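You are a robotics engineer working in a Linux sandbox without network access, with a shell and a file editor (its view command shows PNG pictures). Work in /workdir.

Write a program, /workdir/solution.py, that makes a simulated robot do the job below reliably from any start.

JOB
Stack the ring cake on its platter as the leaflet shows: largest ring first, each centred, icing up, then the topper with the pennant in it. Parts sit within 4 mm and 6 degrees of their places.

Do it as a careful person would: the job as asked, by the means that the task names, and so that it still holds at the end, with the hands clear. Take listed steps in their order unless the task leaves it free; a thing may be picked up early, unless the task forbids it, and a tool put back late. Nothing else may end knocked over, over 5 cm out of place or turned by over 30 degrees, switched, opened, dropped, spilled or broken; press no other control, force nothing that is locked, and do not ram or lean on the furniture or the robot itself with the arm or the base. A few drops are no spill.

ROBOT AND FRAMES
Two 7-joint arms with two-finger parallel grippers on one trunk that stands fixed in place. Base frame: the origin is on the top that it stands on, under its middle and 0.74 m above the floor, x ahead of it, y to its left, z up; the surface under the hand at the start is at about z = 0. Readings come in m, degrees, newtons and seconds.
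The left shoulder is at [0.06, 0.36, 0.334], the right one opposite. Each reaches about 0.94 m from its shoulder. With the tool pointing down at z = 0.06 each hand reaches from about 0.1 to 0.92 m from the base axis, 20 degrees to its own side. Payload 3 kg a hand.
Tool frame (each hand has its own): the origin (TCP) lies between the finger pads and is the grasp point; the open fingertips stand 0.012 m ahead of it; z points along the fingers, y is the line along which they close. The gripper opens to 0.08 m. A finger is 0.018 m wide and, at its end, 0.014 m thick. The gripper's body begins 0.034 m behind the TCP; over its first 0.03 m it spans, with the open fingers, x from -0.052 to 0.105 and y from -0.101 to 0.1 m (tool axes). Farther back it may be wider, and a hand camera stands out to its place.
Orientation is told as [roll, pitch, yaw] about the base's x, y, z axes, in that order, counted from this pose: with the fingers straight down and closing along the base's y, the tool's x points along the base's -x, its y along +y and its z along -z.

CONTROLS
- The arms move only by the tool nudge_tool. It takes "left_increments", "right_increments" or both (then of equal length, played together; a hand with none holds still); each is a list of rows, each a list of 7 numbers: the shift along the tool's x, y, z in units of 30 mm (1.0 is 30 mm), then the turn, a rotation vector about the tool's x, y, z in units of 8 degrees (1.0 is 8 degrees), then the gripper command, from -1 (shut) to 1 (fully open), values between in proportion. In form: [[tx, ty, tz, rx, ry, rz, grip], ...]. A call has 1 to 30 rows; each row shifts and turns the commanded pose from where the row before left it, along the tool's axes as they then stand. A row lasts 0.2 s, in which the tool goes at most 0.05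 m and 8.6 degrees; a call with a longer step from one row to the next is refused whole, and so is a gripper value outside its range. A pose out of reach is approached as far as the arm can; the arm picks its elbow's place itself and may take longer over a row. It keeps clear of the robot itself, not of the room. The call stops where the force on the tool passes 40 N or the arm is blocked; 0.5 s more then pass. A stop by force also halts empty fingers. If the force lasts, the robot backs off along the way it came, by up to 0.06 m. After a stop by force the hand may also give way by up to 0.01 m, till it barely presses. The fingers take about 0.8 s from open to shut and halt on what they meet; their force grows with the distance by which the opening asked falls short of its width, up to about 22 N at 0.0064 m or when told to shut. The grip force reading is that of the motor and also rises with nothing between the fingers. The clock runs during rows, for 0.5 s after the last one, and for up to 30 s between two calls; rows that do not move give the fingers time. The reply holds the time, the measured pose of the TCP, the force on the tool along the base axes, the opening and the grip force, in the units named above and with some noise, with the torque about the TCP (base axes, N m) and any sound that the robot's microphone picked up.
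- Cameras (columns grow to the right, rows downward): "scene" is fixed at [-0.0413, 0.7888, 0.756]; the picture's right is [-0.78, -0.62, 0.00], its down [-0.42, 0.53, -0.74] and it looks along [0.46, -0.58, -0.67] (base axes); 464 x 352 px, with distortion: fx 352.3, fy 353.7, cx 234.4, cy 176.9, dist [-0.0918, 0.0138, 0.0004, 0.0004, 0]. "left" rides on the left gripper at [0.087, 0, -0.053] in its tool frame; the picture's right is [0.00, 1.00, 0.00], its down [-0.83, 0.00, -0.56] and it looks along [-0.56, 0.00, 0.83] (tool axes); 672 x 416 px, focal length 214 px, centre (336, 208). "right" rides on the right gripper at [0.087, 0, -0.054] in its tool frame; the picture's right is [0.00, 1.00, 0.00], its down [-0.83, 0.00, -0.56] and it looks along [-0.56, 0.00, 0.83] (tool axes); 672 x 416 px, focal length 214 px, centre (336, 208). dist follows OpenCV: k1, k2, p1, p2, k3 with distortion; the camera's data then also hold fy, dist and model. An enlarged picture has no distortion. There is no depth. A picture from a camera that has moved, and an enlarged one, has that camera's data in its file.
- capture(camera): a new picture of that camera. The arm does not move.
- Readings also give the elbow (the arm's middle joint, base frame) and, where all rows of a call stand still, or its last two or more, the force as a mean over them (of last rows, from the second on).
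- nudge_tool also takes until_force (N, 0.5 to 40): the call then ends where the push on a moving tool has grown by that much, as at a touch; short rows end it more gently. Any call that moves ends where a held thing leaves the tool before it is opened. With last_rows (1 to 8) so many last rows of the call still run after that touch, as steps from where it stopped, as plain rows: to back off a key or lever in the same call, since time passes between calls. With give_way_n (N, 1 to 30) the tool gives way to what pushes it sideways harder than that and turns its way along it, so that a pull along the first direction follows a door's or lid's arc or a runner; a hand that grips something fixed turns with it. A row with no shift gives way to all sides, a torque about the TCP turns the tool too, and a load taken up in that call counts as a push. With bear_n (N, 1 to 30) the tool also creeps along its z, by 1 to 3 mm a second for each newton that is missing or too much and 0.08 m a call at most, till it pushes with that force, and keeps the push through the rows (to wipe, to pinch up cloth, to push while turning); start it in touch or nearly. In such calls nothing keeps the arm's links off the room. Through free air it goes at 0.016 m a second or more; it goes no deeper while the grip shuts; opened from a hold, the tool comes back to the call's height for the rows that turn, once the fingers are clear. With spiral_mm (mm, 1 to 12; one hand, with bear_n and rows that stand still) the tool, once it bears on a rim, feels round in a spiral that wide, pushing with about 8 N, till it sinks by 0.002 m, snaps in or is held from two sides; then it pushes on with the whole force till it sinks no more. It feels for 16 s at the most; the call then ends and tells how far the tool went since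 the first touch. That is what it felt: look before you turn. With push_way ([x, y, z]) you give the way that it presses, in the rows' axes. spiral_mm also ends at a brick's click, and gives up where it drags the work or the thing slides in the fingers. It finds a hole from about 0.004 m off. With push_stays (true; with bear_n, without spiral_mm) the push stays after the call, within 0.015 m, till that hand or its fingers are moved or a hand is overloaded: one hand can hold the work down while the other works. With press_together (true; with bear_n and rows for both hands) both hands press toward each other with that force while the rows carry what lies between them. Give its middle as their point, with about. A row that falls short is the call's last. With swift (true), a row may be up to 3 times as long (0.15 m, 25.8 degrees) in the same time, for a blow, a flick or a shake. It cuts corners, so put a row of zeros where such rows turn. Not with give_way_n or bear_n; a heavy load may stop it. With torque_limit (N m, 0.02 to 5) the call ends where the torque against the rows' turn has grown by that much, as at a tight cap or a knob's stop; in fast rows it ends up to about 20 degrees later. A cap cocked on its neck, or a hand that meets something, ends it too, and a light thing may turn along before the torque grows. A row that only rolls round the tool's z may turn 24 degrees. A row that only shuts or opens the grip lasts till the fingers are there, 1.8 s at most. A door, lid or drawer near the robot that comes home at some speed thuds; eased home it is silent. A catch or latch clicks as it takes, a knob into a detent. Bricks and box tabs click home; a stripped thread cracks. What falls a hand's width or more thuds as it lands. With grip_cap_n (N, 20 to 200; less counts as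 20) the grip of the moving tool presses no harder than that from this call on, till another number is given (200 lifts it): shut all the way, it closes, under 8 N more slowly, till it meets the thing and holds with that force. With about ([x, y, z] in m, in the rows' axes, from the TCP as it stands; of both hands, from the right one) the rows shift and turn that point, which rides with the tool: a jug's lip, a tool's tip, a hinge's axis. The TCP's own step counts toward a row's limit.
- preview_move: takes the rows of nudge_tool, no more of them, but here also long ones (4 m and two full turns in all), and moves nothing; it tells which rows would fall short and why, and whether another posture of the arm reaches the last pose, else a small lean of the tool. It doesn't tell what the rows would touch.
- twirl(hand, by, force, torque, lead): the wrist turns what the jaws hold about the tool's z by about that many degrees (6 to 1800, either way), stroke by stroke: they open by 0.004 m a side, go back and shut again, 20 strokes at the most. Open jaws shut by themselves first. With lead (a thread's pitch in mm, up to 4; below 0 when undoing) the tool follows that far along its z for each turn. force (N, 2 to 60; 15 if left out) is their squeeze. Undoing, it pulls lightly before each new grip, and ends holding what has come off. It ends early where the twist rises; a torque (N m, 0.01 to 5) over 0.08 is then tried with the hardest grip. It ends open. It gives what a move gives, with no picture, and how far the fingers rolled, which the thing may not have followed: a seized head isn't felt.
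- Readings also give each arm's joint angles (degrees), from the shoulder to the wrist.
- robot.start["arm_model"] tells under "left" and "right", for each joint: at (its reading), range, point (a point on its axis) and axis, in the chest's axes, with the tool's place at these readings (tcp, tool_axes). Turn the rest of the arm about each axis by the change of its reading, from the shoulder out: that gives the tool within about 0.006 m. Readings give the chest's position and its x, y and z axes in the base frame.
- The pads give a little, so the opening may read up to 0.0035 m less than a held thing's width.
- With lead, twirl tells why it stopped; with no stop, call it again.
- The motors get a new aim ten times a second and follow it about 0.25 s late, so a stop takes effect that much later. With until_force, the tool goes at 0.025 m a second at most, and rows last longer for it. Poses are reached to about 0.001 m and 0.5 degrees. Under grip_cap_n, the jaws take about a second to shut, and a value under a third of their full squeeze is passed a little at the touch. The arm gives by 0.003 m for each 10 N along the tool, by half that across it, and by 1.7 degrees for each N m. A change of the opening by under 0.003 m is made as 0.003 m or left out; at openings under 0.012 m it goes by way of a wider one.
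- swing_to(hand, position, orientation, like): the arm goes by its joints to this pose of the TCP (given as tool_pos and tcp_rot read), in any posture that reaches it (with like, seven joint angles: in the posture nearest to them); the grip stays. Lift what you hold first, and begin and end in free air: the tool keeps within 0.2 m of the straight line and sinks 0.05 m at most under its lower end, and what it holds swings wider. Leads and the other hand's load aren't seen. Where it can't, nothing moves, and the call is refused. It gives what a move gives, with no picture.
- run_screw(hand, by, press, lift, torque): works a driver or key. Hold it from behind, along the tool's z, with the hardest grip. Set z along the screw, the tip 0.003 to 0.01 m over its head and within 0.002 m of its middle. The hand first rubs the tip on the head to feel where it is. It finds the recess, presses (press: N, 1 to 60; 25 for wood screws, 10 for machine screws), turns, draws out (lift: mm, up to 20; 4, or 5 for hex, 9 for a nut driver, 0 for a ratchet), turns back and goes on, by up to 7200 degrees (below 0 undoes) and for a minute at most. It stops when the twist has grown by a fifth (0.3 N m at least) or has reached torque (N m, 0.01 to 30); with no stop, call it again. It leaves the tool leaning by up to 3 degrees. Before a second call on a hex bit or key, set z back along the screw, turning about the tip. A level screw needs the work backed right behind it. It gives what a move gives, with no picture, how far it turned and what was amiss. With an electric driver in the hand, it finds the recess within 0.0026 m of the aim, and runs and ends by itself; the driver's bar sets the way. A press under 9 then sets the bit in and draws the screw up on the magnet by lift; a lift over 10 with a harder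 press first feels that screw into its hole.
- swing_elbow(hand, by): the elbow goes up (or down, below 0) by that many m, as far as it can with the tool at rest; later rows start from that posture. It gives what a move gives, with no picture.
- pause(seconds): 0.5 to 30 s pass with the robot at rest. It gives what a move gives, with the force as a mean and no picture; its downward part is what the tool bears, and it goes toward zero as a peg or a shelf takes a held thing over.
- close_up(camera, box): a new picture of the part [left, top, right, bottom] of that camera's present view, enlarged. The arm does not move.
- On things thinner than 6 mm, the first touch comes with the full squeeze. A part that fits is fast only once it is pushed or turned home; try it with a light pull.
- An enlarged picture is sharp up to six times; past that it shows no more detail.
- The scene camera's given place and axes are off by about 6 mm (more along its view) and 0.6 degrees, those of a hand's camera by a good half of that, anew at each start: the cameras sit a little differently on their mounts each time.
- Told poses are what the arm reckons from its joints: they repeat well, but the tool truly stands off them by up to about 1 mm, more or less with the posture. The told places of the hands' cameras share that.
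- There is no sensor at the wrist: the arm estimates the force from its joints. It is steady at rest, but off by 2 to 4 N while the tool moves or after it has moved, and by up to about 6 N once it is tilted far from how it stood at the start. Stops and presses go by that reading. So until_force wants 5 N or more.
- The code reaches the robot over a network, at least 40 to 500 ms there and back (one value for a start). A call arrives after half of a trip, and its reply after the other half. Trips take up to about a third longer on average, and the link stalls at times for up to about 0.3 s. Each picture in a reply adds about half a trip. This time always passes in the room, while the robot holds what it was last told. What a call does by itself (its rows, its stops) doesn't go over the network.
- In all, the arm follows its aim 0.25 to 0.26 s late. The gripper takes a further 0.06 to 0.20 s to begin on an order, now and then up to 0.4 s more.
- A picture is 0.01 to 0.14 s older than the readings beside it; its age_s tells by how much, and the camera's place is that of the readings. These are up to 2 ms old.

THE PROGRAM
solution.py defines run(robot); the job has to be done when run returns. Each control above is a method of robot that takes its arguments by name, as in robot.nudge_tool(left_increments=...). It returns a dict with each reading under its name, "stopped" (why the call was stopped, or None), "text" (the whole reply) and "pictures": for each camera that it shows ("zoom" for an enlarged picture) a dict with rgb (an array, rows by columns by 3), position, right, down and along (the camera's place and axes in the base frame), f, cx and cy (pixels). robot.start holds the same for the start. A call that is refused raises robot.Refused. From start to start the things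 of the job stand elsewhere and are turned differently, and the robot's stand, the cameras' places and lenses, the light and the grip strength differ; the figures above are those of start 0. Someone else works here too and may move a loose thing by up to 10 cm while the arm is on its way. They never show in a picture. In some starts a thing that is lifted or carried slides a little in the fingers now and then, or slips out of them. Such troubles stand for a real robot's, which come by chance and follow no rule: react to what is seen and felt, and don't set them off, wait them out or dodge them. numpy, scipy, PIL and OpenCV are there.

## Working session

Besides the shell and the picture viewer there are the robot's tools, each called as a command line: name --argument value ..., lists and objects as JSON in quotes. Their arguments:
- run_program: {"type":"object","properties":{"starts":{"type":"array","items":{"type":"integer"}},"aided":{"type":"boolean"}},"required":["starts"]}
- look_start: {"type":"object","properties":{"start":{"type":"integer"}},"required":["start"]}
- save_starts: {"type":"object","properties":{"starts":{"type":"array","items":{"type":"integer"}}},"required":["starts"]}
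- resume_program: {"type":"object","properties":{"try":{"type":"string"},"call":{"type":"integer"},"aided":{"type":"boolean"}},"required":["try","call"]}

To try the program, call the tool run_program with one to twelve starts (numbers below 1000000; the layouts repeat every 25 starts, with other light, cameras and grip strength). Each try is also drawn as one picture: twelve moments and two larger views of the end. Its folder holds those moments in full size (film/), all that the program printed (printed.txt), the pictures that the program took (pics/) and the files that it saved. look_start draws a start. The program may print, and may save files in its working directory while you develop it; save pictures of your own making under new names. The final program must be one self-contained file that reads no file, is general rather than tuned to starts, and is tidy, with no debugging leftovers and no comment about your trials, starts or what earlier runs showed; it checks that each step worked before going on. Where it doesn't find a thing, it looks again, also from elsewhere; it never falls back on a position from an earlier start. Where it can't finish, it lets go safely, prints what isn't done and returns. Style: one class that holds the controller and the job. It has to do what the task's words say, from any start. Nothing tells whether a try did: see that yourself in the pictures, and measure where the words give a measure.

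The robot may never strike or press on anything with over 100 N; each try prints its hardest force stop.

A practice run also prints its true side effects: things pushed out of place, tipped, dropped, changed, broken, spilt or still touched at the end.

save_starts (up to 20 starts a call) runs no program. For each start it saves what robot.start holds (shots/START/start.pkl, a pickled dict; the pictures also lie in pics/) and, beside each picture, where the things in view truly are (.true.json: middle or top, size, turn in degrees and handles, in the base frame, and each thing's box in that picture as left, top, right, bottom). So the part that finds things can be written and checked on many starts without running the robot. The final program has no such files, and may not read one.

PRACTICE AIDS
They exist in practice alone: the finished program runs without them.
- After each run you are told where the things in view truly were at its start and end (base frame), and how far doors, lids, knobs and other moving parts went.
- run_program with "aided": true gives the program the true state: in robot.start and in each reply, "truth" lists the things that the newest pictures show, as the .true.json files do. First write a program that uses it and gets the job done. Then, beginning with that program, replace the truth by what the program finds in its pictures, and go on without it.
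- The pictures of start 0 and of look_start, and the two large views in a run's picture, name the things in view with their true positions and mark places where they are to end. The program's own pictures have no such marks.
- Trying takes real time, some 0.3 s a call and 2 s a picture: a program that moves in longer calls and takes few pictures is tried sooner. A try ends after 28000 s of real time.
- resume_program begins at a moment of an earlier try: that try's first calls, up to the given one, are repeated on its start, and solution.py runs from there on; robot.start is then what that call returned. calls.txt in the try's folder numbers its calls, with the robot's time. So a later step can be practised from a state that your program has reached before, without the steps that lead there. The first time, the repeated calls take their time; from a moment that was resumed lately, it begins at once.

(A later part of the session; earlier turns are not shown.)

run_program --starts '[261,263,267,268,272,278,262,256]' --aided true

```text
start 261: the program ran to its end; ended at 371 s after 246 calls; force stops 0; side effects: none; picture: runs/081_start261/film.png
truly, at the start (base frame, m): almond cake ring middle [0.44, -0.255, 0.012], turned -90.0 degrees; almond cake ring middle [0.445, -0.075, 0.012], turned -90.0 degrees; almond cake ring middle [0.45, 0.445, 0.012], turned -90.0 degrees; almond cake ring middle [0.285, 0.005, 0.012], turned -90.0 degrees; almond cake ring middle [0.31, 0.385, 0.012], turned -90.0 degrees; almond cake ring middle [0.295, -0.14, 0.012], turned -90.0 degrees; almond cake ring middle [0.29, -0.275, 0.012], turned -90.0 degrees; almond cake ring middle [0.47, 0.07, 0.012], turned -90.0 degrees; almond cake ring middle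 [0.465, 0.31, 0.012], turned -90.0 degrees; almond cake ring middle [0.33, 0.498, 0.012], turned -90.0 degrees; almond cake ring middle [0.44, -0.255, 0.012], turned -90.0 degrees; striped cake topper middle [0.485, 0.225, 0.029], turned -90.0 degrees; cake pennant middle [0.485, 0.14, 0.046], turned -90.0 degrees; ring cake leaflet middle [0.63, 0.095, 0.133], turned -90.0 degrees; pastry board middle [0.36, 0.095, 0.013], turned -90.0 degrees; cake platter middle [0.3, 0.2, 0.015], turned -90.0 degrees
truly, at the end (base frame, m): almond cake ring middle [0.44, -0.255, 0.012], turned -90.0 degrees; almond cake ring middle [0.445, -0.075, 0.012], turned -90.0 degrees; almond cake ring middle [0.45, 0.445, 0.012], turned -90.0 degrees; almond cake ring middle [0.285, 0.005, 0.012], turned -90.0 degrees; almond cake ring middle [0.31, 0.385, 0.012], turned -90.0 degrees; almond cake ring middle [0.295, -0.14, 0.012], turned -90.0 degrees; almond cake ring middle [0.29, -0.275, 0.012], turned -90.0 degrees; almond cake ring middle [0.47, 0.07, 0.012], turned -90.0 degrees; almond cake ring middle [0.465, 0.31, 0.012], turned -90.0 degrees; almond cake ring middle [0.33, 0.498, 0.012], turned -90.0 degrees; almond cake ring middle [0.439, -0.255, 0.012], turned -104.0 degrees; striped cake topper middle [0.485, 0.225, 0.029], turned -90.0 degrees; cake pennant middle [0.485, 0.139, 0.046], turned -90.0 degrees; yellow t-shirt middle [0.356, -0.425, 0.045], its own corners (two of the hem, then the upper outer ends) [[0.354, -0.488, 0.007], [0.351, -0.436, 0.006], [0.452, -0.369, 0.006], [0.273, -0.474, 0.006]], the middle of its top edge [0.38, -0.372, 0.021], 16% lying open; washing trug middle [0.36, -0.427, 0.035], turned -90.0 degrees; pastry board middle [0.36,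 0.095, 0.013], turned -90.0 degrees

start 263: the program ran to its end; ended at 403 s after 249 calls; force stops 2, the hardest at 40 N; side effects: cake ring broken; picture: runs/081_start263/film.png
truly, at the start (base frame, m): almond cake ring middle [0.44, -0.205, 0.012], turned -90.0 degrees; almond cake ring middle [0.445, -0.025, 0.012], turned -90.0 degrees; almond cake ring middle [0.45, 0.495, 0.012], turned -90.0 degrees; almond cake ring middle [0.285, 0.055, 0.012], turned -90.0 degrees; almond cake ring middle [0.31, 0.435, 0.012], turned -90.0 degrees; almond cake ring middle [0.295, -0.09, 0.012], turned -90.0 degrees; almond cake ring middle [0.29, -0.225, 0.012], turned -90.0 degrees; almond cake ring middle [0.47, 0.12, 0.012], turned -90.0 degrees; almond cake ring middle [0.465, 0.36, 0.012], turned -90.0 degrees; almond cake ring middle [0.324, 0.582, 0.012], turned -152.0 degrees; almond cake ring middle [0.44, -0.205, 0.012], turned -90.0 degrees; striped cake topper middle [0.485, 0.275, 0.029], turned -90.0 degrees; cake pennant middle [0.485, 0.19, 0.046], turned -90.0 degrees; ring cake leaflet middle [0.63, 0.145, 0.133], turned -90.0 degrees; pastry board middle [0.36, 0.145, 0.013], turned -90.0 degrees; cake platter middle [0.3, 0.25, 0.015], turned -90.0 degrees
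truly, at the end (base frame, m): almond cake ring middle [0.44, -0.205, 0.012], turned -90.0 degrees; almond cake ring middle [0.445, -0.025, 0.012], turned -90.0 degrees; almond cake ring middle [0.45, 0.495, 0.012], turned -90.0 degrees; almond cake ring middle [0.285, 0.055, 0.012], turned -90.0 degrees; almond cake ring middle [0.31, 0.435, 0.012], turned -90.0 degrees; almond cake ring middle [0.295, -0.09, 0.012], turned -90.0 degrees; almond cake ring middle [0.29, -0.225, 0.012], turned -90.0 degrees; almond cake ring middle [0.47, 0.12, 0.012], turned -90.0 degrees; almond cake ring middle [0.465, 0.36, 0.012], turned -90.0 degrees; almond cake ring middle [0.324, 0.582, 0.012], turned -152.0 degrees; almond cake ring middle [0.426, -0.211, 0.008], turned -87.0 degrees; striped cake topper middle [0.485, 0.275, 0.029], turned -90.0 degrees; cake pennant middle [0.485, 0.189, 0.046], turned -90.0 degrees; yellow t-shirt middle [0.356, -0.375, 0.045], its own corners (two of the hem, then the upper outer ends) [[0.354, -0.438, 0.007], [0.351, -0.386, 0.006], [0.452, -0.319, 0.006], [0.273, -0.424, 0.006]], the middle of its top edge [0.38, -0.322, 0.021], 16% lying open; washing trug middle [0.36, -0.377, 0.035], turned -90.0 degrees; pastry board middle [0.36, 0.145, 0.013], turned -90.0 degrees

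start 267: the program ran to its end; ended at 372 s after 210 calls; force stops 0; side effects: none; picture: runs/081_start267/film.png
truly, at the start (base frame, m): almond cake ring middle [0.44, -0.255, 0.012], turned -90.0 degrees; almond cake ring middle [0.445, -0.075, 0.012], turned -90.0 degrees; almond cake ring middle [0.45, 0.445, 0.012], turned -90.0 degrees; almond cake ring middle [0.285, 0.005, 0.012], turned -90.0 degrees; almond cake ring middle [0.31, 0.385, 0.012], turned -90.0 degrees; almond cake ring middle [0.295, -0.14, 0.012], turned -90.0 degrees; almond cake ring middle [0.273, -0.285, 0.012], turned -170.0 degrees; almond cake ring middle [0.47, 0.07, 0.012], turned -90.0 degrees; almond cake ring middle [0.465, 0.31, 0.012], turned -90.0 degrees; almond cake ring middle [0.33, 0.498, 0.012], turned -90.0 degrees; almond cake ring middle [0.44, -0.255, 0.012], turned -90.0 degrees; striped cake topper middle [0.485, 0.225, 0.029], turned -90.0 degrees; cake pennant middle [0.485, 0.14, 0.046], turned -90.0 degrees; ring cake leaflet middle [0.63, 0.095, 0.133], turned -90.0 degrees; cake platter middle [0.3, 0.2, 0.015], turned -90.0 degrees; pastry board middle [0.36, 0.095, 0.013], turned -90.0 degrees
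truly, at the end (base frame, m): almond cake ring middle [0.44, -0.255, 0.012], turned -90.0 degrees; almond cake ring middle [0.445, -0.075, 0.012], turned -90.0 degrees; almond cake ring middle [0.45, 0.445, 0.012], turned -90.0 degrees; almond cake ring middle [0.285, 0.005, 0.012], turned -90.0 degrees; almond cake ring middle [0.31, 0.385, 0.012], turned -90.0 degrees; almond cake ring middle [0.295, -0.14, 0.012], turned -90.0 degrees; almond cake ring middle [0.273, -0.285, 0.012], turned -170.0 degrees; almond cake ring middle [0.47, 0.07, 0.012], turned -90.0 degrees; almond cake ring middle [0.465, 0.31, 0.012], turned -90.0 degrees; almond cake ring middle [0.33, 0.498, 0.012], turned -90.0 degrees; almond cake ring middle [0.453, -0.256, 0.01], turned -89.0 degrees; striped cake topper middle [0.485, 0.225, 0.029], turned -90.0 degrees; cake pennant middle [0.485, 0.139, 0.046], turned -90.0 degrees; yellow t-shirt middle [0.356, -0.425, 0.045], its own corners (two of the hem, then the upper outer ends) [[0.354, -0.488, 0.007], [0.351, -0.436, 0.006], [0.452, -0.369, 0.006], [0.273, -0.474, 0.006]], the middle of its top edge [0.38, -0.372, 0.021], 16% lying open; washing trug middle [0.36, -0.427, 0.035], turned -90.0 degrees; pastry board middle [0.36, 0.095, 0.013], turned -90.0 degrees

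start 268: the program ran to its end; ended at 441 s after 243 calls; force stops 0; side effects: cake ring broken; picture: runs/081_start268/film.png
truly, at the start (base frame, m): almond cake ring middle [0.44, -0.205, 0.012], turned -90.0 degrees; almond cake ring middle [0.445, -0.025, 0.012], turned -90.0 degrees; almond cake ring middle [0.45, 0.495, 0.012], turned -90.0 degrees; almond cake ring middle [0.285, 0.055, 0.012], turned -90.0 degrees; almond cake ring middle [0.31, 0.435, 0.012], turned -90.0 degrees; almond cake ring middle [0.295, -0.09, 0.012], turned -90.0 degrees; almond cake ring middle [0.29, -0.225, 0.012], turned -90.0 degrees; almond cake ring middle [0.47, 0.12, 0.012], turned -90.0 degrees; almond cake ring middle [0.465, 0.36, 0.012], turned -90.0 degrees; almond cake ring middle [0.33, 0.548, 0.012], turned -90.0 degrees; almond cake ring middle [0.44, -0.205, 0.012], turned -90.0 degrees; striped cake topper middle [0.485, 0.275, 0.029], turned -90.0 degrees; cake pennant middle [0.485, 0.19, 0.046], turned -90.0 degrees; ring cake leaflet middle [0.63, 0.145, 0.133], turned -90.0 degrees; cake platter middle [0.3, 0.25, 0.015], turned -90.0 degrees; pastry board middle [0.36, 0.145, 0.013], turned -90.0 degrees
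truly, at the end (base frame, m): almond cake ring middle [0.44, -0.205, 0.012], turned -90.0 degrees; almond cake ring middle [0.445, -0.025, 0.012], turned -90.0 degrees; almond cake ring middle [0.45, 0.495, 0.012], turned -90.0 degrees; almond cake ring middle [0.285, 0.055, 0.012], turned -90.0 degrees; almond cake ring middle [0.31, 0.435, 0.012], turned -90.0 degrees; almond cake ring middle [0.295, -0.09, 0.012], turned -90.0 degrees; almond cake ring middle [0.29, -0.225, 0.012], turned -90.0 degrees; almond cake ring middle [0.47, 0.12, 0.012], turned -90.0 degrees; almond cake ring middle [0.465, 0.36, 0.012], turned -90.0 degrees; almond cake ring middle [0.33, 0.548, 0.012], turned -90.0 degrees; almond cake ring middle [0.439, -0.214, 0.009], turned -62.0 degrees; striped cake topper middle [0.485, 0.275, 0.029], turned -90.0 degrees; cake pennant middle [0.485, 0.189, 0.046], turned -90.0 degrees; yellow t-shirt middle [0.356, -0.375, 0.045], its own corners (two of the hem, then the upper outer ends) [[0.354, -0.438, 0.007], [0.351, -0.386, 0.006], [0.452, -0.319, 0.006], [0.273, -0.424, 0.006]], the middle of its top edge [0.38, -0.322, 0.021], 16% lying open; washing trug middle [0.36, -0.377, 0.035], turned -90.0 degrees

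start 272: the program ran to its end; ended at 384 s after 242 calls; force stops 0; side effects: none; picture: runs/081_start272/film.png
truly, at the start (base frame, m): almond cake ring middle [0.44, -0.205, 0.012], turned -90.0 degrees; almond cake ring middle [0.445, -0.025, 0.012], turned -90.0 degrees; almond cake ring middle [0.45, 0.495, 0.012], turned -90.0 degrees; almond cake ring middle [0.285, 0.055, 0.012], turned -90.0 degrees; almond cake ring middle [0.31, 0.435, 0.012], turned -90.0 degrees; almond cake ring middle [0.295, -0.09, 0.012], turned -90.0 degrees; almond cake ring middle [0.29, -0.225, 0.012], turned -90.0 degrees; almond cake ring middle [0.47, 0.12, 0.012], turned -90.0 degrees; almond cake ring middle [0.465, 0.36, 0.012], turned -90.0 degrees; almond cake ring middle [0.33, 0.548, 0.012], turned -90.0 degrees; almond cake ring middle [0.44, -0.205, 0.012], turned -90.0 degrees; striped cake topper middle [0.485, 0.275, 0.029], turned -90.0 degrees; cake pennant middle [0.485, 0.19, 0.046], turned -90.0 degrees; cake platter middle [0.3, 0.25, 0.015], turned -90.0 degrees; ring cake leaflet middle [0.63, 0.145, 0.133], turned -90.0 degrees; pastry board middle [0.36, 0.145, 0.013], turned -90.0 degrees
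truly, at the end (base frame, m): almond cake ring middle [0.44, -0.205, 0.012], turned -90.0 degrees; almond cake ring middle [0.445, -0.025, 0.012], turned -90.0 degrees; almond cake ring middle [0.45, 0.495, 0.012], turned -90.0 degrees; almond cake ring middle [0.285, 0.055, 0.012], turned -90.0 degrees; almond cake ring middle [0.31, 0.435, 0.012], turned -90.0 degrees; almond cake ring middle [0.295, -0.09, 0.012], turned -90.0 degrees; almond cake ring middle [0.29, -0.225, 0.012], turned -90.0 degrees; almond cake ring middle [0.47, 0.12, 0.012], turned -90.0 degrees; almond cake ring middle [0.465, 0.36, 0.012], turned -90.0 degrees; almond cake ring middle [0.33, 0.548, 0.012], turned -90.0 degrees; almond cake ring middle [0.438, -0.206, 0.012], turned -85.0 degrees; striped cake topper middle [0.485, 0.275, 0.029], turned -90.0 degrees; cake pennant middle [0.485, 0.189, 0.046], turned -90.0 degrees; yellow t-shirt middle [0.356, -0.375, 0.045], its own corners (two of the hem, then the upper outer ends) [[0.354, -0.438, 0.007], [0.351, -0.386, 0.006], [0.452, -0.319, 0.006], [0.273, -0.424, 0.006]], the middle of its top edge [0.38, -0.322, 0.021], 16% lying open; washing trug middle [0.36, -0.377, 0.035], turned -90.0 degrees; pastry board middle [0.36, 0.145, 0.013], turned -90.0 degrees

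start 278: the program ran to its end; ended at 459 s after 247 calls; force stops 0; side effects: cake ring broken; picture: runs/081_start278/film.png
truly, at the start (base frame, m): almond cake ring middle [0.44, -0.255, 0.012], turned -90.0 degrees; almond cake ring middle [0.445, -0.075, 0.012], turned -90.0 degrees; almond cake ring middle [0.45, 0.445, 0.012], turned -90.0 degrees; almond cake ring middle [0.285, 0.005, 0.012], turned -90.0 degrees; almond cake ring middle [0.31, 0.385, 0.012], turned -90.0 degrees; almond cake ring middle [0.295, -0.14, 0.012], turned -90.0 degrees; almond cake ring middle [0.273, -0.269, 0.012], turned -35.0 degrees; almond cake ring middle [0.47, 0.07, 0.012], turned -90.0 degrees; almond cake ring middle [0.465, 0.31, 0.012], turned -90.0 degrees; almond cake ring middle [0.33, 0.498, 0.012], turned -90.0 degrees; almond cake ring middle [0.44, -0.255, 0.012], turned -90.0 degrees; striped cake topper middle [0.485, 0.225, 0.029], turned -90.0 degrees; cake pennant middle [0.485, 0.14, 0.046], turned -90.0 degrees; ring cake leaflet middle [0.63, 0.095, 0.133], turned -90.0 degrees; cake platter middle [0.3, 0.2, 0.015], turned -90.0 degrees; pastry board middle [0.36, 0.095, 0.013], turned -90.0 degrees
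truly, at the end (base frame, m): almond cake ring middle [0.44, -0.255, 0.012], turned -90.0 degrees; almond cake ring middle [0.445, -0.075, 0.012], turned -90.0 degrees; almond cake ring middle [0.45, 0.445, 0.012], turned -90.0 degrees; almond cake ring middle [0.285, 0.005, 0.012], turned -90.0 degrees; almond cake ring middle [0.31, 0.385, 0.012], turned -90.0 degrees; almond cake ring middle [0.295, -0.14, 0.012], turned -90.0 degrees; almond cake ring middle [0.273, -0.269, 0.012], turned -35.0 degrees; almond cake ring middle [0.47, 0.07, 0.012], turned -90.0 degrees; almond cake ring middle [0.465, 0.31, 0.012], turned -90.0 degrees; almond cake ring middle [0.33, 0.498, 0.012], turned -90.0 degrees; almond cake ring middle [0.441, -0.25, 0.01], turned -96.0 degrees; striped cake topper middle [0.485, 0.225, 0.029], turned -90.0 degrees; cake pennant middle [0.485, 0.139, 0.046], turned -90.0 degrees; yellow t-shirt middle [0.356, -0.425, 0.045], its own corners (two of the hem, then the upper outer ends) [[0.354, -0.488, 0.007], [0.351, -0.436, 0.006], [0.452, -0.369, 0.006], [0.273, -0.474, 0.006]], the middle of its top edge [0.38, -0.372, 0.021], 16% lying open; washing trug middle [0.36, -0.427, 0.035], turned -90.0 degrees; pastry board middle [0.36, 0.095, 0.013], turned -90.0 degrees

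start 262: the program ran to its end; ended at 394 s after 250 calls; force stops 3, the hardest at 40 N; side effects: cake ring broken; picture: runs/081_start262/film.png
truly, at the start (base frame, m): almond cake ring middle [0.44, -0.205, 0.012], turned -90.0 degrees; almond cake ring middle [0.445, -0.025, 0.012], turned -90.0 degrees; almond cake ring middle [0.45, 0.495, 0.012], turned -90.0 degrees; almond cake ring middle [0.285, 0.055, 0.012], turned -90.0 degrees; almond cake ring middle [0.31, 0.435, 0.012], turned -90.0 degrees; almond cake ring middle [0.295, -0.09, 0.012], turned -90.0 degrees; almond cake ring middle [0.29, -0.225, 0.012], turned -90.0 degrees; almond cake ring middle [0.47, 0.12, 0.012], turned -90.0 degrees; almond cake ring middle [0.465, 0.36, 0.012], turned -90.0 degrees; almond cake ring middle [0.311, 0.574, 0.012], turned 35.0 degrees; almond cake ring middle [0.44, -0.205, 0.012], turned -90.0 degrees; striped cake topper middle [0.485, 0.275, 0.029], turned -90.0 degrees; cake pennant middle [0.485, 0.19, 0.046], turned -90.0 degrees; ring cake leaflet middle [0.63, 0.145, 0.133], turned -90.0 degrees; cake platter middle [0.3, 0.25, 0.015], turned -90.0 degrees; pastry board middle [0.36, 0.145, 0.013], turned -90.0 degrees
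truly, at the end (base frame, m): almond cake ring middle [0.44, -0.205, 0.012], turned -90.0 degrees; almond cake ring middle [0.445, -0.025, 0.012], turned -90.0 degrees; almond cake ring middle [0.45, 0.495, 0.012], turned -90.0 degrees; almond cake ring middle [0.285, 0.055, 0.012], turned -90.0 degrees; almond cake ring middle [0.31, 0.435, 0.012], turned -90.0 degrees; almond cake ring middle [0.295, -0.09, 0.012], turned -90.0 degrees; almond cake ring middle [0.29, -0.225, 0.012], turned -90.0 degrees; almond cake ring middle [0.47, 0.12, 0.012], turned -90.0 degrees; almond cake ring middle [0.465, 0.36, 0.012], turned -90.0 degrees; almond cake ring middle [0.311, 0.574, 0.012], turned 35.0 degrees; almond cake ring middle [0.451, -0.203, 0.01], turned -95.0 degrees; striped cake topper middle [0.485, 0.275, 0.029], turned -90.0 degrees; cake pennant middle [0.485, 0.189, 0.046], turned -90.0 degrees; yellow t-shirt middle [0.356, -0.375, 0.045], its own corners (two of the hem, then the upper outer ends) [[0.354, -0.438, 0.007], [0.351, -0.386, 0.006], [0.452, -0.319, 0.006], [0.273, -0.424, 0.006]], the middle of its top edge [0.38, -0.322, 0.021], 16% lying open; washing trug middle [0.36, -0.377, 0.035], turned -90.0 degrees; pastry board middle [0.36, 0.145, 0.013], turned -90.0 degrees

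start 256: the program ran to its end; ended at 396 s after 245 calls; force stops 0; side effects: none; picture: runs/081_start256/film.png
truly, at the start (base frame, m): almond cake ring middle [0.44, -0.205, 0.012], turned -90.0 degrees; almond cake ring middle [0.445, -0.025, 0.012], turned -90.0 degrees; almond cake ring middle [0.45, 0.495, 0.012], turned -90.0 degrees; almond cake ring middle [0.285, 0.055, 0.012], turned -90.0 degrees; almond cake ring middle [0.31, 0.435, 0.012], turned -90.0 degrees; almond cake ring middle [0.295, -0.09, 0.012], turned -90.0 degrees; almond cake ring middle [0.29, -0.225, 0.012], turned -90.0 degrees; almond cake ring middle [0.47, 0.12, 0.012], turned -90.0 degrees; almond cake ring middle [0.465, 0.36, 0.012], turned -90.0 degrees; almond cake ring middle [0.33, 0.548, 0.012], turned -90.0 degrees; almond cake ring middle [0.44, -0.205, 0.012], turned -90.0 degrees; striped cake topper middle [0.485, 0.275, 0.029], turned -90.0 degrees; cake pennant middle [0.485, 0.19, 0.046], turned -90.0 degrees; ring cake leaflet middle [0.635, 0.153, 0.133], turned -90.0 degrees; cake platter middle [0.3, 0.25, 0.015], turned -90.0 degrees; pastry board middle [0.36, 0.145, 0.013], turned -90.0 degrees
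truly, at the end (base frame, m): almond cake ring middle [0.44, -0.205, 0.012], turned -90.0 degrees; almond cake ring middle [0.445, -0.025, 0.012], turned -90.0 degrees; almond cake ring middle [0.45, 0.495, 0.012], turned -90.0 degrees; almond cake ring middle [0.285, 0.055, 0.012], turned -90.0 degrees; almond cake ring middle [0.31, 0.435, 0.012], turned -90.0 degrees; almond cake ring middle [0.295, -0.09, 0.012], turned -90.0 degrees; almond cake ring middle [0.29, -0.225, 0.012], turned -90.0 degrees; almond cake ring middle [0.47, 0.12, 0.012], turned -90.0 degrees; almond cake ring middle [0.465, 0.36, 0.012], turned -90.0 degrees; almond cake ring middle [0.33, 0.548, 0.012], turned -90.0 degrees; almond cake ring middle [0.431, -0.208, 0.011], turned -97.0 degrees; striped cake topper middle [0.485, 0.275, 0.029], turned -90.0 degrees; cake pennant middle [0.485, 0.189, 0.046], turned -90.0 degrees; yellow t-shirt middle [0.356, -0.375, 0.045], its own corners (two of the hem, then the upper outer ends) [[0.354, -0.438, 0.007], [0.351, -0.386, 0.006], [0.452, -0.319, 0.006], [0.273, -0.424, 0.006]], the middle of its top edge [0.38, -0.322, 0.021], 16% lying open; washing trug middle [0.36, -0.377, 0.035], turned -90.0 degrees; pastry board middle [0.36, 0.145, 0.013], turned -90.0 degrees
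```

```bash
cd /workdir && cp job.py solution.py; for d in runs/081_*; do echo "== $d"; cat $d/out.txt; done
```

```text
== runs/081_start256
start left 0.2(0.02)
s2.7 240 -0.1/0.2 -3.0/1.6! -3.3/1.2 | -3.3/1.2 -3.3/2.0 OVAL 0.4(0.02)
s2.7 250 0.5/0.1 -3.6/1.8 -3.6/2.0 | -3.6/1.1 -3.6/1.3 OVAL 0.2(0.02)
s2.7 250 0.2/0.0 -3.3/1.3! -2.4/2.4 | -1.9/3.3 -2.2/2.8 OVAL 0.4(0.02)
s2.7 280 -0.1/0.0 -2.2/2.7 -2.2/2.0 | -1.9/2.9 -1.9/4.2 OVAL 0.3(0.02)
s2.7 280 0.2/0.0 -3.6/4.2 -3.6/4.0 | -3.6/3.3 -3.6/3.9 OVAL 0.4(0.02)
d2.7 280 -2.4/0.0 -3.0/0.0 | -1.9/3.2 -1.9/3.1 OVAL 0.3(0.02)
d2.7 250 -3.3/4.3! -3.0/5.3 | -3.0/4.6 -3.6/3.1 OVAL 0.3(0.02)
d2.7 270 -3.6/1.0! -3.6/1.4 | -3.6/2.1 -3.6/0.9 OVAL 0.3(0.02)
d2.7 270 -3.3/2.0! -3.3/2.0 | -3.3/1.8 -3.3/2.0 OVAL 0.3(0.02)
d2.7 280 -2.7/1.2 -1.9/3.9 | -1.9/3.8 -1.9/3.2 OVAL 0.3(0.03)
s3.6 310 -0.7/0.1 -2.2/4.8 -3.9/0.0! | -3.9/0.0 -3.9/0.0 OVAL 0.4(0.02)
s3.6 320 0.2/0.1 -4.8/1.6! -4.8/2.3 | -4.8/1.3 -4.8/1.8 OVAL 0.2(0.03)
s3.6 310 -0.7/0.5 -2.4/3.7 -2.4/4.2 | -3.6/0.8 -3.6/0.6 OVAL 0.4(0.02)
s3.6 240 -0.1/0.4 -5.3/3.3! -5.9/3.3 | -3.9/0.1 -3.3/2.1 OVAL 0.3(0.03)
s3.6 230 -0.4/1.1 -7.4/2.0! -3.9/0.2 | -3.6/1.1 -3.6/1.9 OVAL 0.2(0.01)
d3.6 230 -5.6/3.5! -4.5/1.9 | -4.5/1.5 -4.5/1.8 OVAL 0.3(0.03)
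d3.6 240 -5.9/4.1! -3.6/0.0 | -3.3/1.2 -3.3/0.6 OVAL 0.2(0.01)
d3.6 230 -4.8/2.4! -4.8/2.2 | -4.8/2.5 -4.8/2.2 OVAL 0.2(0.02)
d3.6 230 -3.3/1.8 -3.3/2.3 | -3.6/1.6 -3.6/1.2 OVAL 0.3(0.02)
d3.6 240 -3.6/0.1! -4.2/1.8 | -4.2/1.6 -4.2/1.6 OVAL 0.2(0.03)
d5 230 -6.5/3.9! -4.5/6.0 | -4.8/1.6 -4.8/2.0 OVAL 1.4(0.02)
d5 230 -6.2/3.2! -6.5/2.9 | -6.5/2.7 -6.5/2.6 OVAL 1.4(0.02)
d5 230 -6.2/3.3! -6.5/2.9 | -6.5/2.8 -6.5/2.8 OVAL 1.5(0.02)
d5 230 -4.8/1.9 -4.8/2.3! | -4.8/1.7 -4.8/2.6 OVAL 1.2(0.02)
== runs/081_start261
start left 0.2(0.02)
s2.7 240 0.0/0.4 -2.7/0.7! -2.7/1.1 | -2.7/1.1 -2.7/1.5 OVAL 0.2(0.02)
s2.7 280 0.3/0.0 -2.5/0.5 -2.5/0.6 | -2.3/2.0 -2.3/1.3 OVAL 6.0(0.04)
s2.7 270 0.7/0.0 -2.7/3.0! -2.7/2.7 | -2.9/1.4 -3.1/1.3 OVAL 4.9(0.03)
s2.7 290 0.0/0.1 -2.7/1.2 -2.7/1.4 | -2.7/1.5 -2.7/0.8 OVAL 6.8(0.04)
s2.7 300 0.3/0.1 -2.3/1.6 -2.3/1.2 | -2.3/1.0 -2.3/1.6 OVAL 7.0(0.04)
d2.7 270 -4.4/1.7 -4.2/1.2 | -4.4/1.5 -4.4/1.0 OVAL 5.3(0.03)
d2.7 280 -4.0/0.8 -4.0/1.3 | -4.0/1.1 -4.0/1.1 OVAL 6.3(0.04)
d2.7 280 -2.7/1.8 -2.7/2.4 | -2.7/1.8 -2.7/1.8 OVAL 6.1(0.04)
d2.7 300 -2.3/1.0 -2.3/1.1 | -2.3/0.9 -2.3/0.5 OVAL 6.9(0.04)
d2.7 270 -5.5/1.9! -8.8/14.6 | -2.9/1.7 -2.9/1.0 OVAL 5.0(0.04)
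s3.6 290 -0.6/1.1 -4.2/1.9! -4.0/1.9 | -4.2/1.7 -4.2/1.2 OVAL 6.9(0.04)
s3.6 300 0.0/0.2 -3.8/1.3! -3.6/2.0 | -3.8/1.4 -3.8/1.8 OVAL 6.8(0.04)
s3.6 300 -0.6/0.5 -4.0/1.6! -4.0/1.5 | -4.0/1.7 -4.0/1.2 OVAL 7.0(0.04)
s3.6 250 -0.2/0.1 -4.0/3.7 -4.2/3.6 | -3.6/6.2 -4.4/2.7 OVAL 0.5(0.02)
s3.6 270 -0.4/0.5 -8.8/1.6! -3.6/0.8 | -3.6/1.1 -3.5/1.7 OVAL 3.0(0.03)
d3.6 270 -3.3/1.4 -3.3/1.2 | -3.3/1.3 -3.3/0.9 OVAL 3.1(0.04)
d3.6 280 -5.4/1.7 -5.4/2.4 | -2.3/0.1 -2.3/0.0 OVAL 4.4(0.04)
d3.6 280 -5.0/4.6 -5.2/2.7 | -5.2/3.6 -5.2/3.8 OVAL 4.6(0.04)
d3.6 290 -3.6/1.2! -3.6/1.3 | -3.8/1.7 -3.6/1.6 OVAL 5.6(0.04)
d3.6 290 -3.5/1.6 -3.5/1.7 | -3.5/1.5 -3.5/1.1 OVAL 5.5(0.05)
d5 310 -4.8/3.5 -4.6/3.6 | -4.2/4.7 -4.6/4.0 OVAL 7.3(0.03)
d5 300 -4.8/1.7 -4.6/1.5 | -4.8/1.6 -4.6/1.2 OVAL 6.1(0.04)
d5 300 -6.1/1.7! -6.1/1.7 | -6.1/1.5 -6.1/1.8 OVAL 6.4(0.03)
d5 290 -4.8/1.7 -4.8/1.3 | -4.8/1.1 -4.8/1.7 OVAL 5.5(0.04)
== runs/081_start262
start left 0.4(0.02)
s2.7 240 0.0/0.3 -2.4/0.8 -2.4/1.5 | -2.5/0.9 -2.5/1.9 OVAL 0.3(0.03)
s2.7 220 0.5/0.0 -1.6/2.6 -1.6/2.6 | -1.6/1.9 -1.5/2.4 OVAL 0.2(0.02)
s2.7 220 0.5/0.1 -1.9/1.0 -1.9/1.2 | -1.8/2.9 -1.8/1.9 OVAL 0.3(0.02)
s2.7 220 0.2/0.0 -2.2/1.5 -2.2/1.2 | -2.0/1.8 -2.1/1.2 OVAL 0.4(0.02)
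s2.7 250 0.9/0.0 -2.5/1.5! -2.2/2.0 | -2.4/1.7 -2.4/1.0 OVAL 0.2(0.02)
d2.7 260 -2.4/1.3 -2.6/1.4 | -2.2/2.5 -2.6/1.3 OVAL 0.2(0.02)
d2.7 250 -2.2/0.0 -2.1/1.1 | -1.9/1.6 -2.2/0.1 OVAL 0.2(0.02)
d2.7 270 -2.1/0.6 -1.8/1.2 | -1.9/0.1 -1.9/0.0! -1.9/0.2 OVAL 0.3(0.02)
d2.7 290 -2.5/0.9 -2.5/1.4 | -2.5/1.3 -2.5/0.8 OVAL 0.2(0.02)
d2.7 290 -2.4/1.8! -2.6/1.0 | -2.6/1.0 -2.6/1.2 OVAL 0.4(0.02)
s3.6 290 -0.1/1.7 -3.4/2.4 -3.4/1.8 | -3.6/1.4 -3.6/1.4 OVAL 0.9(0.02)
s3.6 290 -0.2/1.4 -3.4/1.7 -3.6/1.0! | -3.6/1.7 -3.6/1.4 OVAL 0.3(0.02)
s3.6 300 -0.4/0.2 -3.8/1.9! -3.8/2.0 | -3.8/1.3 -3.8/1.4 OVAL 1.4(0.03)
s3.6 290 -0.3/0.9 -3.7/0.9! -3.7/1.2 | -3.7/1.5 -3.7/1.7 OVAL 0.6(0.03)
s3.6 300 -0.4/0.1 -3.8/1.3! -3.8/1.4 | -3.9/2.0 -3.9/1.6 OVAL 1.1(0.03)
d3.6 320 -3.2/2.0 -3.3/1.0 | -3.3/1.3 -3.3/1.3 OVAL 0.7(0.02)
d3.6 300 -8.7/11.3! -3.0/1.8 | -3.2/0.8 -3.2/1.1 OVAL 1.2(0.02)
d3.6 290 -3.0/1.6! -3.1/1.2 | -3.1/0.9 -3.1/1.4 OVAL 0.4(0.02)
d3.6 310 -3.4/0.2! -3.0/1.1 | -3.2/0.1 -3.0/0.4 OVAL 0.9(0.02)
d3.6 330 -2.8/1.4 -3.0/1.1 | -3.0/0.8 -3.0/1.0 OVAL 0.1(0.02)
d5 340 -3.3/4.3 -3.6/3.3 | -4.3/2.1 -3.9/3.2 OVAL 0.3(0.02)
d5 340 -3.8/3.8 -3.7/3.3 | -5.4/0.2 -5.4/0.0! -5.2/0.1 OVAL 0.2(0.02)
d5 340 -4.5/2.3 -4.3/3.1 | -4.8/2.0 -4.0/3.1 OVAL 0.4(0.02)
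d5 220 -3.3/4.2 -3.3/4.1 | -4.4/1.4 -3.8/1.9 OVAL 0.1(0.03)
== runs/081_start263
start left 0.1(0.02)
s2.7 240 0.1/0.1 -3.9/2.1! -4.2/1.1 | -4.2/1.7 -4.2/1.0 OVAL 0.3(0.02)
s2.7 250 0.8/0.1 -2.4/1.5 -2.4/1.8 | -1.9/2.6 -1.9/2.6 OVAL 0.4(0.02)
s2.7 320 0.1/0.0 -2.2/2.1 -1.9/2.0 | -2.2/1.9 -2.0/1.6 OVAL 0.2(0.02)
s2.7 310 1.0/0.1 -1.6/2.5 -1.8/2.3 | -1.8/2.5 -1.8/2.6 OVAL 0.2(0.01)
s2.7 300 0.2/0.5 -2.7/2.7 -3.1/1.5! | -3.1/1.2 -3.1/1.2 OVAL 0.2(0.01)
d2.7 300 -2.5/0.8 -2.7/0.9! | -2.7/1.2 -2.7/0.5 OVAL 0.2(0.03)
d2.7 300 -8.0/8.3! -7.4/9.6 | -2.9/0.1 -2.9/0.0 OVAL 0.2(0.02)
d2.7 310 -2.5/1.1 -2.5/0.6 | -2.4/1.3 -2.5/0.8 OVAL 0.2(0.01)
d2.7 320 -3.2/1.8! -3.5/1.0 | -3.5/0.7 -3.5/1.5 OVAL 0.3(0.01)
d2.7 310 -2.4/0.1 -3.1/0.4 | -2.7/0.7 -2.5/0.6 OVAL 0.4(0.02)
s3.6 270 -0.3/0.3 -5.8/1.7! -3.9/0.0 | -3.5/0.4 -3.5/0.6 OVAL 0.3(0.02)
s3.6 310 -0.5/0.1 -3.7/2.1 -4.0/1.5! | -4.4/0.9 -4.4/0.7 OVAL 0.1(0.01)
s3.6 300 -0.3/0.2 -4.1/5.3 -4.8/1.2! | -3.7/0.0 -3.6/0.0! -3.6/0.4 OVAL 0.1(0.01)
s3.6 240 -0.6/0.1 -4.6/1.8! -4.9/1.4 | -4.9/1.5 -4.9/1.7 OVAL 0.2(0.02)
s3.6 230 -0.6/0.4 -2.7/1.5 -2.9/1.5 | -3.5/0.1 -3.3/0.5 OVAL 0.2(0.03)
d3.6 270 -9.3/8.3! -3.5/0.1 | -3.6/0.0 -3.3/0.1 OVAL 0.7(0.02)
d3.6 320 -4.1/1.5! -4.2/1.0 | -4.2/0.5 -4.2/0.4 OVAL 0.4(0.02)
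d3.6 330 -2.5/0.0! -3.3/0.0 | -3.5/0.1 -3.5/0.0! -3.5/0.1 OVAL 0.3(0.02)
d3.6 230 -4.1/1.6! -4.2/1.5 | -4.2/1.2 -4.2/1.0 OVAL 0.5(0.02)
d3.6 230 -8.8/9.2! -8.0/10.0 | -3.9/0.0 -3.5/1.1 OVAL 0.6(0.02)
d5 230 -6.8/3.1! -4.5/1.8 | -4.8/1.6 -4.9/1.4 OVAL 0.4(0.02)
d5 220 -9.8/9.1! -4.8/1.9 | -4.8/1.2 -4.8/1.3 OVAL 1.6(0.02)
d5 220 -6.3/3.1! -6.4/2.9 | -6.6/2.1 -6.6/2.3 OVAL 1.6(0.02)
d5 220 -10.1/9.4! -5.5/0.7 | -4.9/0.8 -4.9/1.6 OVAL 1.8(0.02)
== runs/081_start267
start left 0.2(0.02)
s2.7 240 0.0/0.3 -4.5/2.1 -2.5/0.0 | -2.3/0.0 -2.1/0.8 OVAL 1.7(0.02)
s2.7 250 0.8/0.2 -4.3/1.8 -4.3/1.6 | -4.5/1.9 -4.5/1.7 OVAL 1.7(0.02)
s2.7 240 0.6/0.0 -3.9/2.1 -4.1/1.6 | -4.1/1.1 -4.1/1.4 OVAL 1.8(0.02)
s2.7 240 0.9/0.1 -2.7/2.1! -2.8/1.0 | -2.8/1.1 -2.8/0.7 OVAL 1.7(0.02)
s2.7 300 0.2/0.1 -3.7/1.7! -3.9/1.3 | -3.9/1.2 -3.9/1.7 OVAL 6.2(0.03)
d2.7 270 -3.9/0.8! -3.9/1.2 | -3.9/0.9 -3.9/1.2 OVAL 3.3(0.03)
d2.7 240 -3.9/1.7! -3.9/1.4 | -3.9/0.9 -3.9/1.1 OVAL 1.6(0.02)
d2.7 240 -2.7/1.2! -2.7/1.5 | -2.7/1.2 -2.7/1.3 OVAL 1.8(0.02)
d2.7 240 -4.1/1.3! -4.3/1.1 | -4.3/1.3 -4.3/0.7 OVAL 1.8(0.02)
d2.7 270 -2.8/1.3 -2.8/2.1 | -2.8/1.0 -2.8/0.9 OVAL 3.7(0.03)
s3.6 260 0.0/0.0 -3.6/0.9! -3.4/2.5 | -3.6/0.7 -3.6/1.3 OVAL 1.8(0.03)
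s3.6 290 -0.7/0.1 -4.1/2.3! -4.3/1.4 | -4.3/1.6 -4.3/2.1 OVAL 6.0(0.03)
s3.6 330 0.0/0.8 -6.3/3.6! -3.6/0.0 | -3.4/1.0 -3.4/0.7 OVAL 3.5(0.03)
s3.6 330 -0.3/0.0 -4.6/1.6! -4.6/0.8 | -4.6/1.1 -4.6/0.8 OVAL 3.6(0.03)
s3.6 340 -0.7/0.1 -5.0/1.3! -5.2/1.6 | -5.2/1.0 -5.0/1.5 OVAL 2.3(0.03)
d3.6 210 -3.7/1.0! -3.7/0.6 | -3.7/1.3 -3.7/1.0 OVAL 1.0(0.02)
d3.6 210 -4.5/1.6! -4.5/1.4 | -4.5/1.1 -4.5/0.8 OVAL 1.1(0.01)
d3.6 210 -4.6/1.7! -4.6/1.4 | -4.6/1.7 -4.6/1.0 OVAL 1.2(0.02)
d3.6 210 -5.2/1.7! -5.2/1.7 | -5.2/1.5 -5.2/2.0 OVAL 1.2(0.01)
d3.6 210 -4.5/1.0! -4.5/1.8 | -4.5/1.4 -4.5/1.4 OVAL 1.0(0.02)
nochoice
== runs/081_start268
start left 0.2(0.03)
s2.7 230 0.0/0.0 -2.6/1.7! -2.6/2.2 | -2.6/1.8 -2.6/2.0 OVAL 0.2(0.01)
s2.7 220 0.4/0.0 -3.8/2.0! -3.8/1.3 | -3.8/1.7 -3.6/2.4 OVAL 0.2(0.01)
s2.7 220 0.4/0.0 -4.0/2.5! -4.0/2.0 | -4.2/1.5 -4.2/1.4 OVAL 0.1(0.02)
s2.7 220 0.8/0.1 -2.8/1.5! -2.8/1.2 | -2.8/1.8 -2.8/1.7 OVAL 0.2(0.02)
s2.7 240 0.2/0.0 -3.6/0.8! -3.6/1.3 | -3.6/1.2 -3.6/1.2 OVAL 0.0(0.01)
d2.7 240 -4.2/1.8! -4.2/1.6 | -4.2/1.3 -4.2/1.7 OVAL 0.2(0.02)
d2.7 220 -2.8/1.3! -2.8/1.3 | -2.8/1.7 -2.8/1.8 OVAL 0.2(0.01)
d2.7 240 -3.8/0.9! -4.0/1.2 | -4.0/1.1 -4.0/1.6 OVAL 0.1(0.00)
d2.7 250 -2.8/1.0 -2.8/1.5 | -2.4/1.9 -2.4/2.4 OVAL 0.0(0.01)
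d2.7 270 -3.6/1.8! -3.4/1.8 | -3.6/1.3 -3.6/1.3 OVAL 0.1(0.02)
s3.6 260 -0.4/0.2 -2.4/11.1 -3.8/1.1 | -3.8/1.5 -3.8/1.1 OVAL 0.2(0.01)
s3.6 270 -0.4/1.0 -2.8/11.9 -3.6/0.5 | -3.6/1.1 -3.6/0.9 OVAL 4.9(0.02)
s3.6 260 -0.4/0.0 -3.2/0.1 -3.2/0.0 | -3.2/0.0 -3.2/0.0 OVAL 4.9(0.02)
s3.6 260 -0.4/0.0 -3.2/0.0 -3.2/0.0 | -3.2/0.1 -3.2/0.0 OVAL 5.0(0.02)
s3.6 270 -0.2/0.1 -5.6/0.4 -2.4/0.2 | -2.4/0.0 -2.4/0.1 OVAL 4.8(0.02)
d3.6 260 -5.2/1.6 -5.2/1.3 | -5.2/1.3 -5.2/1.0 OVAL 4.8(0.02)
d3.6 260 -5.2/0.9 -5.2/0.9 | -5.2/0.9 -5.2/1.2 OVAL 4.8(0.02)
d3.6 250 -4.8/0.8! -4.8/0.9 | -4.8/0.5 -4.8/1.4 OVAL 5.0(0.02)
d3.6 250 -3.4/2.3 -3.6/1.1 | -3.4/1.8 -3.4/2.1 OVAL 4.8(0.01)
d3.6 250 -2.6/0.1 -2.6/0.0 | -2.6/0.0 -2.4/0.1 OVAL 5.0(0.02)
d5 250 -5.0/1.9! -5.2/1.3 | -5.0/2.3 -5.2/1.5 OVAL 4.7(0.02)
d5 250 -6.0/3.0! -6.0/2.6 | -6.2/1.0 -6.0/2.4 OVAL 4.9(0.02)
d5 250 -5.6/3.7! -5.8/1.9 | -5.8/2.1 -6.0/1.5 OVAL 4.8(0.02)
d5 260 -6.4/2.7! -6.6/1.3 | -6.6/1.6 -6.6/1.7 OVAL 4.9(0.02)
== runs/081_start272
start left 0.1(0.01)
s2.7 230 0.0/0.0 -2.5/2.1 -2.5/1.9 | -2.3/2.7 -2.3/2.1 OVAL 0.2(0.02)
s2.7 250 0.6/0.0 -3.4/2.2! -3.4/2.5 | -3.6/3.3 -3.6/3.0 OVAL 0.3(0.02)
s2.7 260 0.4/0.2 -3.6/2.6! -3.8/1.3 | -3.8/1.2 -3.8/1.2 OVAL 0.3(0.02)
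s2.7 240 0.2/0.0 -4.0/1.9! -4.0/2.0 | -4.0/1.3 -4.0/1.5 OVAL 0.2(0.02)
s2.7 250 0.8/0.0 -2.5/2.7! -2.7/2.1 | -2.7/1.7 -2.7/1.4 OVAL 0.3(0.02)
d2.7 240 -10.1/11.4! -2.5/1.0 | -2.5/1.3 -2.5/0.9 OVAL 1.9(0.02)
d2.7 230 -1.7/0.0 -1.7/0.0 | -1.7/0.0 -1.7/0.1 OVAL 1.9(0.02)
d2.7 230 -2.3/1.0 -2.3/1.8 | -2.3/1.5 -2.3/1.9 OVAL 1.9(0.02)
d2.7 300 -3.6/0.7! -3.6/1.5 | -3.6/1.3 -3.6/0.8 OVAL 1.7(0.02)
d2.7 320 -4.4/1.4 -4.4/1.3 | -4.4/1.4 -4.4/0.8 OVAL 1.8(0.02)
s3.6 300 -0.2/1.5 -4.4/2.2! -4.4/1.5 | -4.4/2.2 -4.4/1.6 OVAL 1.9(0.02)
s3.6 330 -0.4/0.3 -4.9/1.9! -4.9/2.0 | -4.9/2.0 -4.9/1.6 OVAL 1.7(0.02)
s3.6 330 0.2/0.1 -3.6/1.3 -3.6/1.7! | -3.6/0.7 -3.6/1.0 OVAL 1.8(0.02)
s3.6 320 -0.7/0.0 -4.2/2.5! -4.2/1.7 | -4.4/1.5 -4.4/1.4 OVAL 1.7(0.02)
s3.6 320 -0.4/0.1 -5.1/1.5! -5.1/1.8 | -5.1/1.7 -5.1/2.1 OVAL 1.8(0.02)
d3.6 320 -10.9/10.3! -3.2/2.2 | -2.7/4.2 -2.5/3.9 OVAL 1.0(0.02)
d3.6 320 -4.6/3.7! -4.9/3.5 | -4.4/5.0 -4.9/3.6 OVAL 1.1(0.02)
d3.6 300 -4.2/1.4! -4.2/1.2 | -4.2/1.4 -4.2/1.8 OVAL 1.1(0.02)
d3.6 320 -5.3/1.7! -5.3/1.2 | -5.3/2.0 -5.3/1.4 OVAL 1.2(0.02)
d3.6 280 -4.2/1.2! -4.2/0.7 | -4.2/1.2 -4.2/0.8 OVAL 1.1(0.02)
d5 320 -4.2/5.2 -4.4/3.8 | -4.0/4.7 -4.4/4.3 OVAL 0.9(0.02)
d5 320 -4.2/5.4 -4.4/3.5 | -4.2/5.1 -4.2/4.4 OVAL 1.0(0.02)
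d5 280 -4.9/2.0! -4.9/1.5 | -4.9/1.4 -4.9/1.5 OVAL 1.2(0.02)
d5 260 -5.1/5.2! -5.1/5.1 | -5.1/5.5 -5.1/4.5 OVAL 1.1(0.02)
== runs/081_start278
start left 0.4(0.02)
s2.7 220 0.0/0.1 -2.5/1.1 -2.5/1.4 | -2.5/1.6 -2.1/1.6 OVAL 0.1(0.02)
s2.7 250 0.8/0.1 -2.6/1.8 -2.5/1.5 | -2.4/1.9 -2.3/2.2 OVAL 0.3(0.03)
s2.7 240 0.7/0.1 -8.7/8.3! -2.6/1.2 | -2.7/1.3 -2.6/1.3 OVAL 0.2(0.01)
s2.7 260 0.3/0.0 -2.4/0.3 -3.0/0.5! | -2.4/1.8 -2.4/1.7 OVAL 2.4(0.03)
s2.7 280 0.6/0.4 -3.5/1.3 -3.5/1.8 | -3.7/0.8 -3.6/1.5 OVAL 5.2(0.04)
d2.7 280 -2.3/0.2 -2.1/1.6 | -2.1/2.5 -2.1/2.6 OVAL 5.4(0.03)
d2.7 260 -2.4/1.5! -2.4/1.5 | -2.3/1.4 -2.5/1.4 OVAL 2.4(0.03)
d2.7 240 -8.4/8.8! -2.4/0.5 | -2.4/1.2 -2.4/1.6 OVAL 0.3(0.02)
d2.7 230 -3.3/1.3! -3.3/1.4 | -3.4/0.9 -3.4/1.1 OVAL 0.1(0.02)
d2.7 220 -2.9/0.6 -2.1/2.1 | -2.1/2.0 -2.1/1.8 OVAL 0.2(0.01)
s3.6 220 0.0/0.0 -3.5/1.7 -3.4/1.6! | -3.3/1.8 -2.7/2.9 OVAL 0.2(0.02)
s3.6 240 -0.1/0.1 -3.8/2.9 -4.4/1.4! | -4.4/1.0 -4.4/1.5 OVAL 0.2(0.01)
s3.6 230 -0.2/0.2 -9.1/9.5! -3.3/1.1 | -3.3/1.7 -3.3/1.1 OVAL 0.3(0.02)
s3.6 240 -0.2/0.1 -3.3/0.2! -3.3/2.2 | -3.1/2.0 -3.3/2.0 OVAL 0.3(0.02)
s3.6 220 -0.2/0.2 -7.2/1.4! -3.3/0.7 | -3.3/0.9 -3.3/1.5 OVAL 0.3(0.02)
d3.6 220 -9.3/8.5! -3.1/0.1 | -3.9/0.0 -3.8/0.4 OVAL 0.0(0.01)
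d3.6 220 -3.3/2.0 -3.3/1.7 | -3.6/0.4 -3.6/0.8 OVAL 0.2(0.02)
d3.6 220 -4.4/1.4! -4.1/1.1 | -4.4/0.8 -4.4/0.7 OVAL 0.1(0.02)
d3.6 220 -4.5/1.3! -3.0/2.3 | -3.3/0.1 -2.7/0.9 OVAL 0.2(0.02)
d3.6 220 -4.1/2.9! -4.0/2.2 | -4.6/0.9 -4.5/1.0 OVAL 0.2(0.02)
d5 220 -3.9/3.6 -3.9/3.4 | -4.9/1.3 -4.8/1.6 OVAL 0.1(0.02)
d5 220 -10.5/9.6! -4.0/3.2 | -4.9/0.6 -5.0/1.5 OVAL 0.2(0.02)
d5 240 -6.5/3.5! -9.7/11.1 | -4.6/1.6 -4.6/1.2 OVAL 0.7(0.02)
d5 260 -6.5/2.3! -6.8/2.6 | -6.8/2.7 -6.8/2.7 OVAL 0.9(0.02)
```

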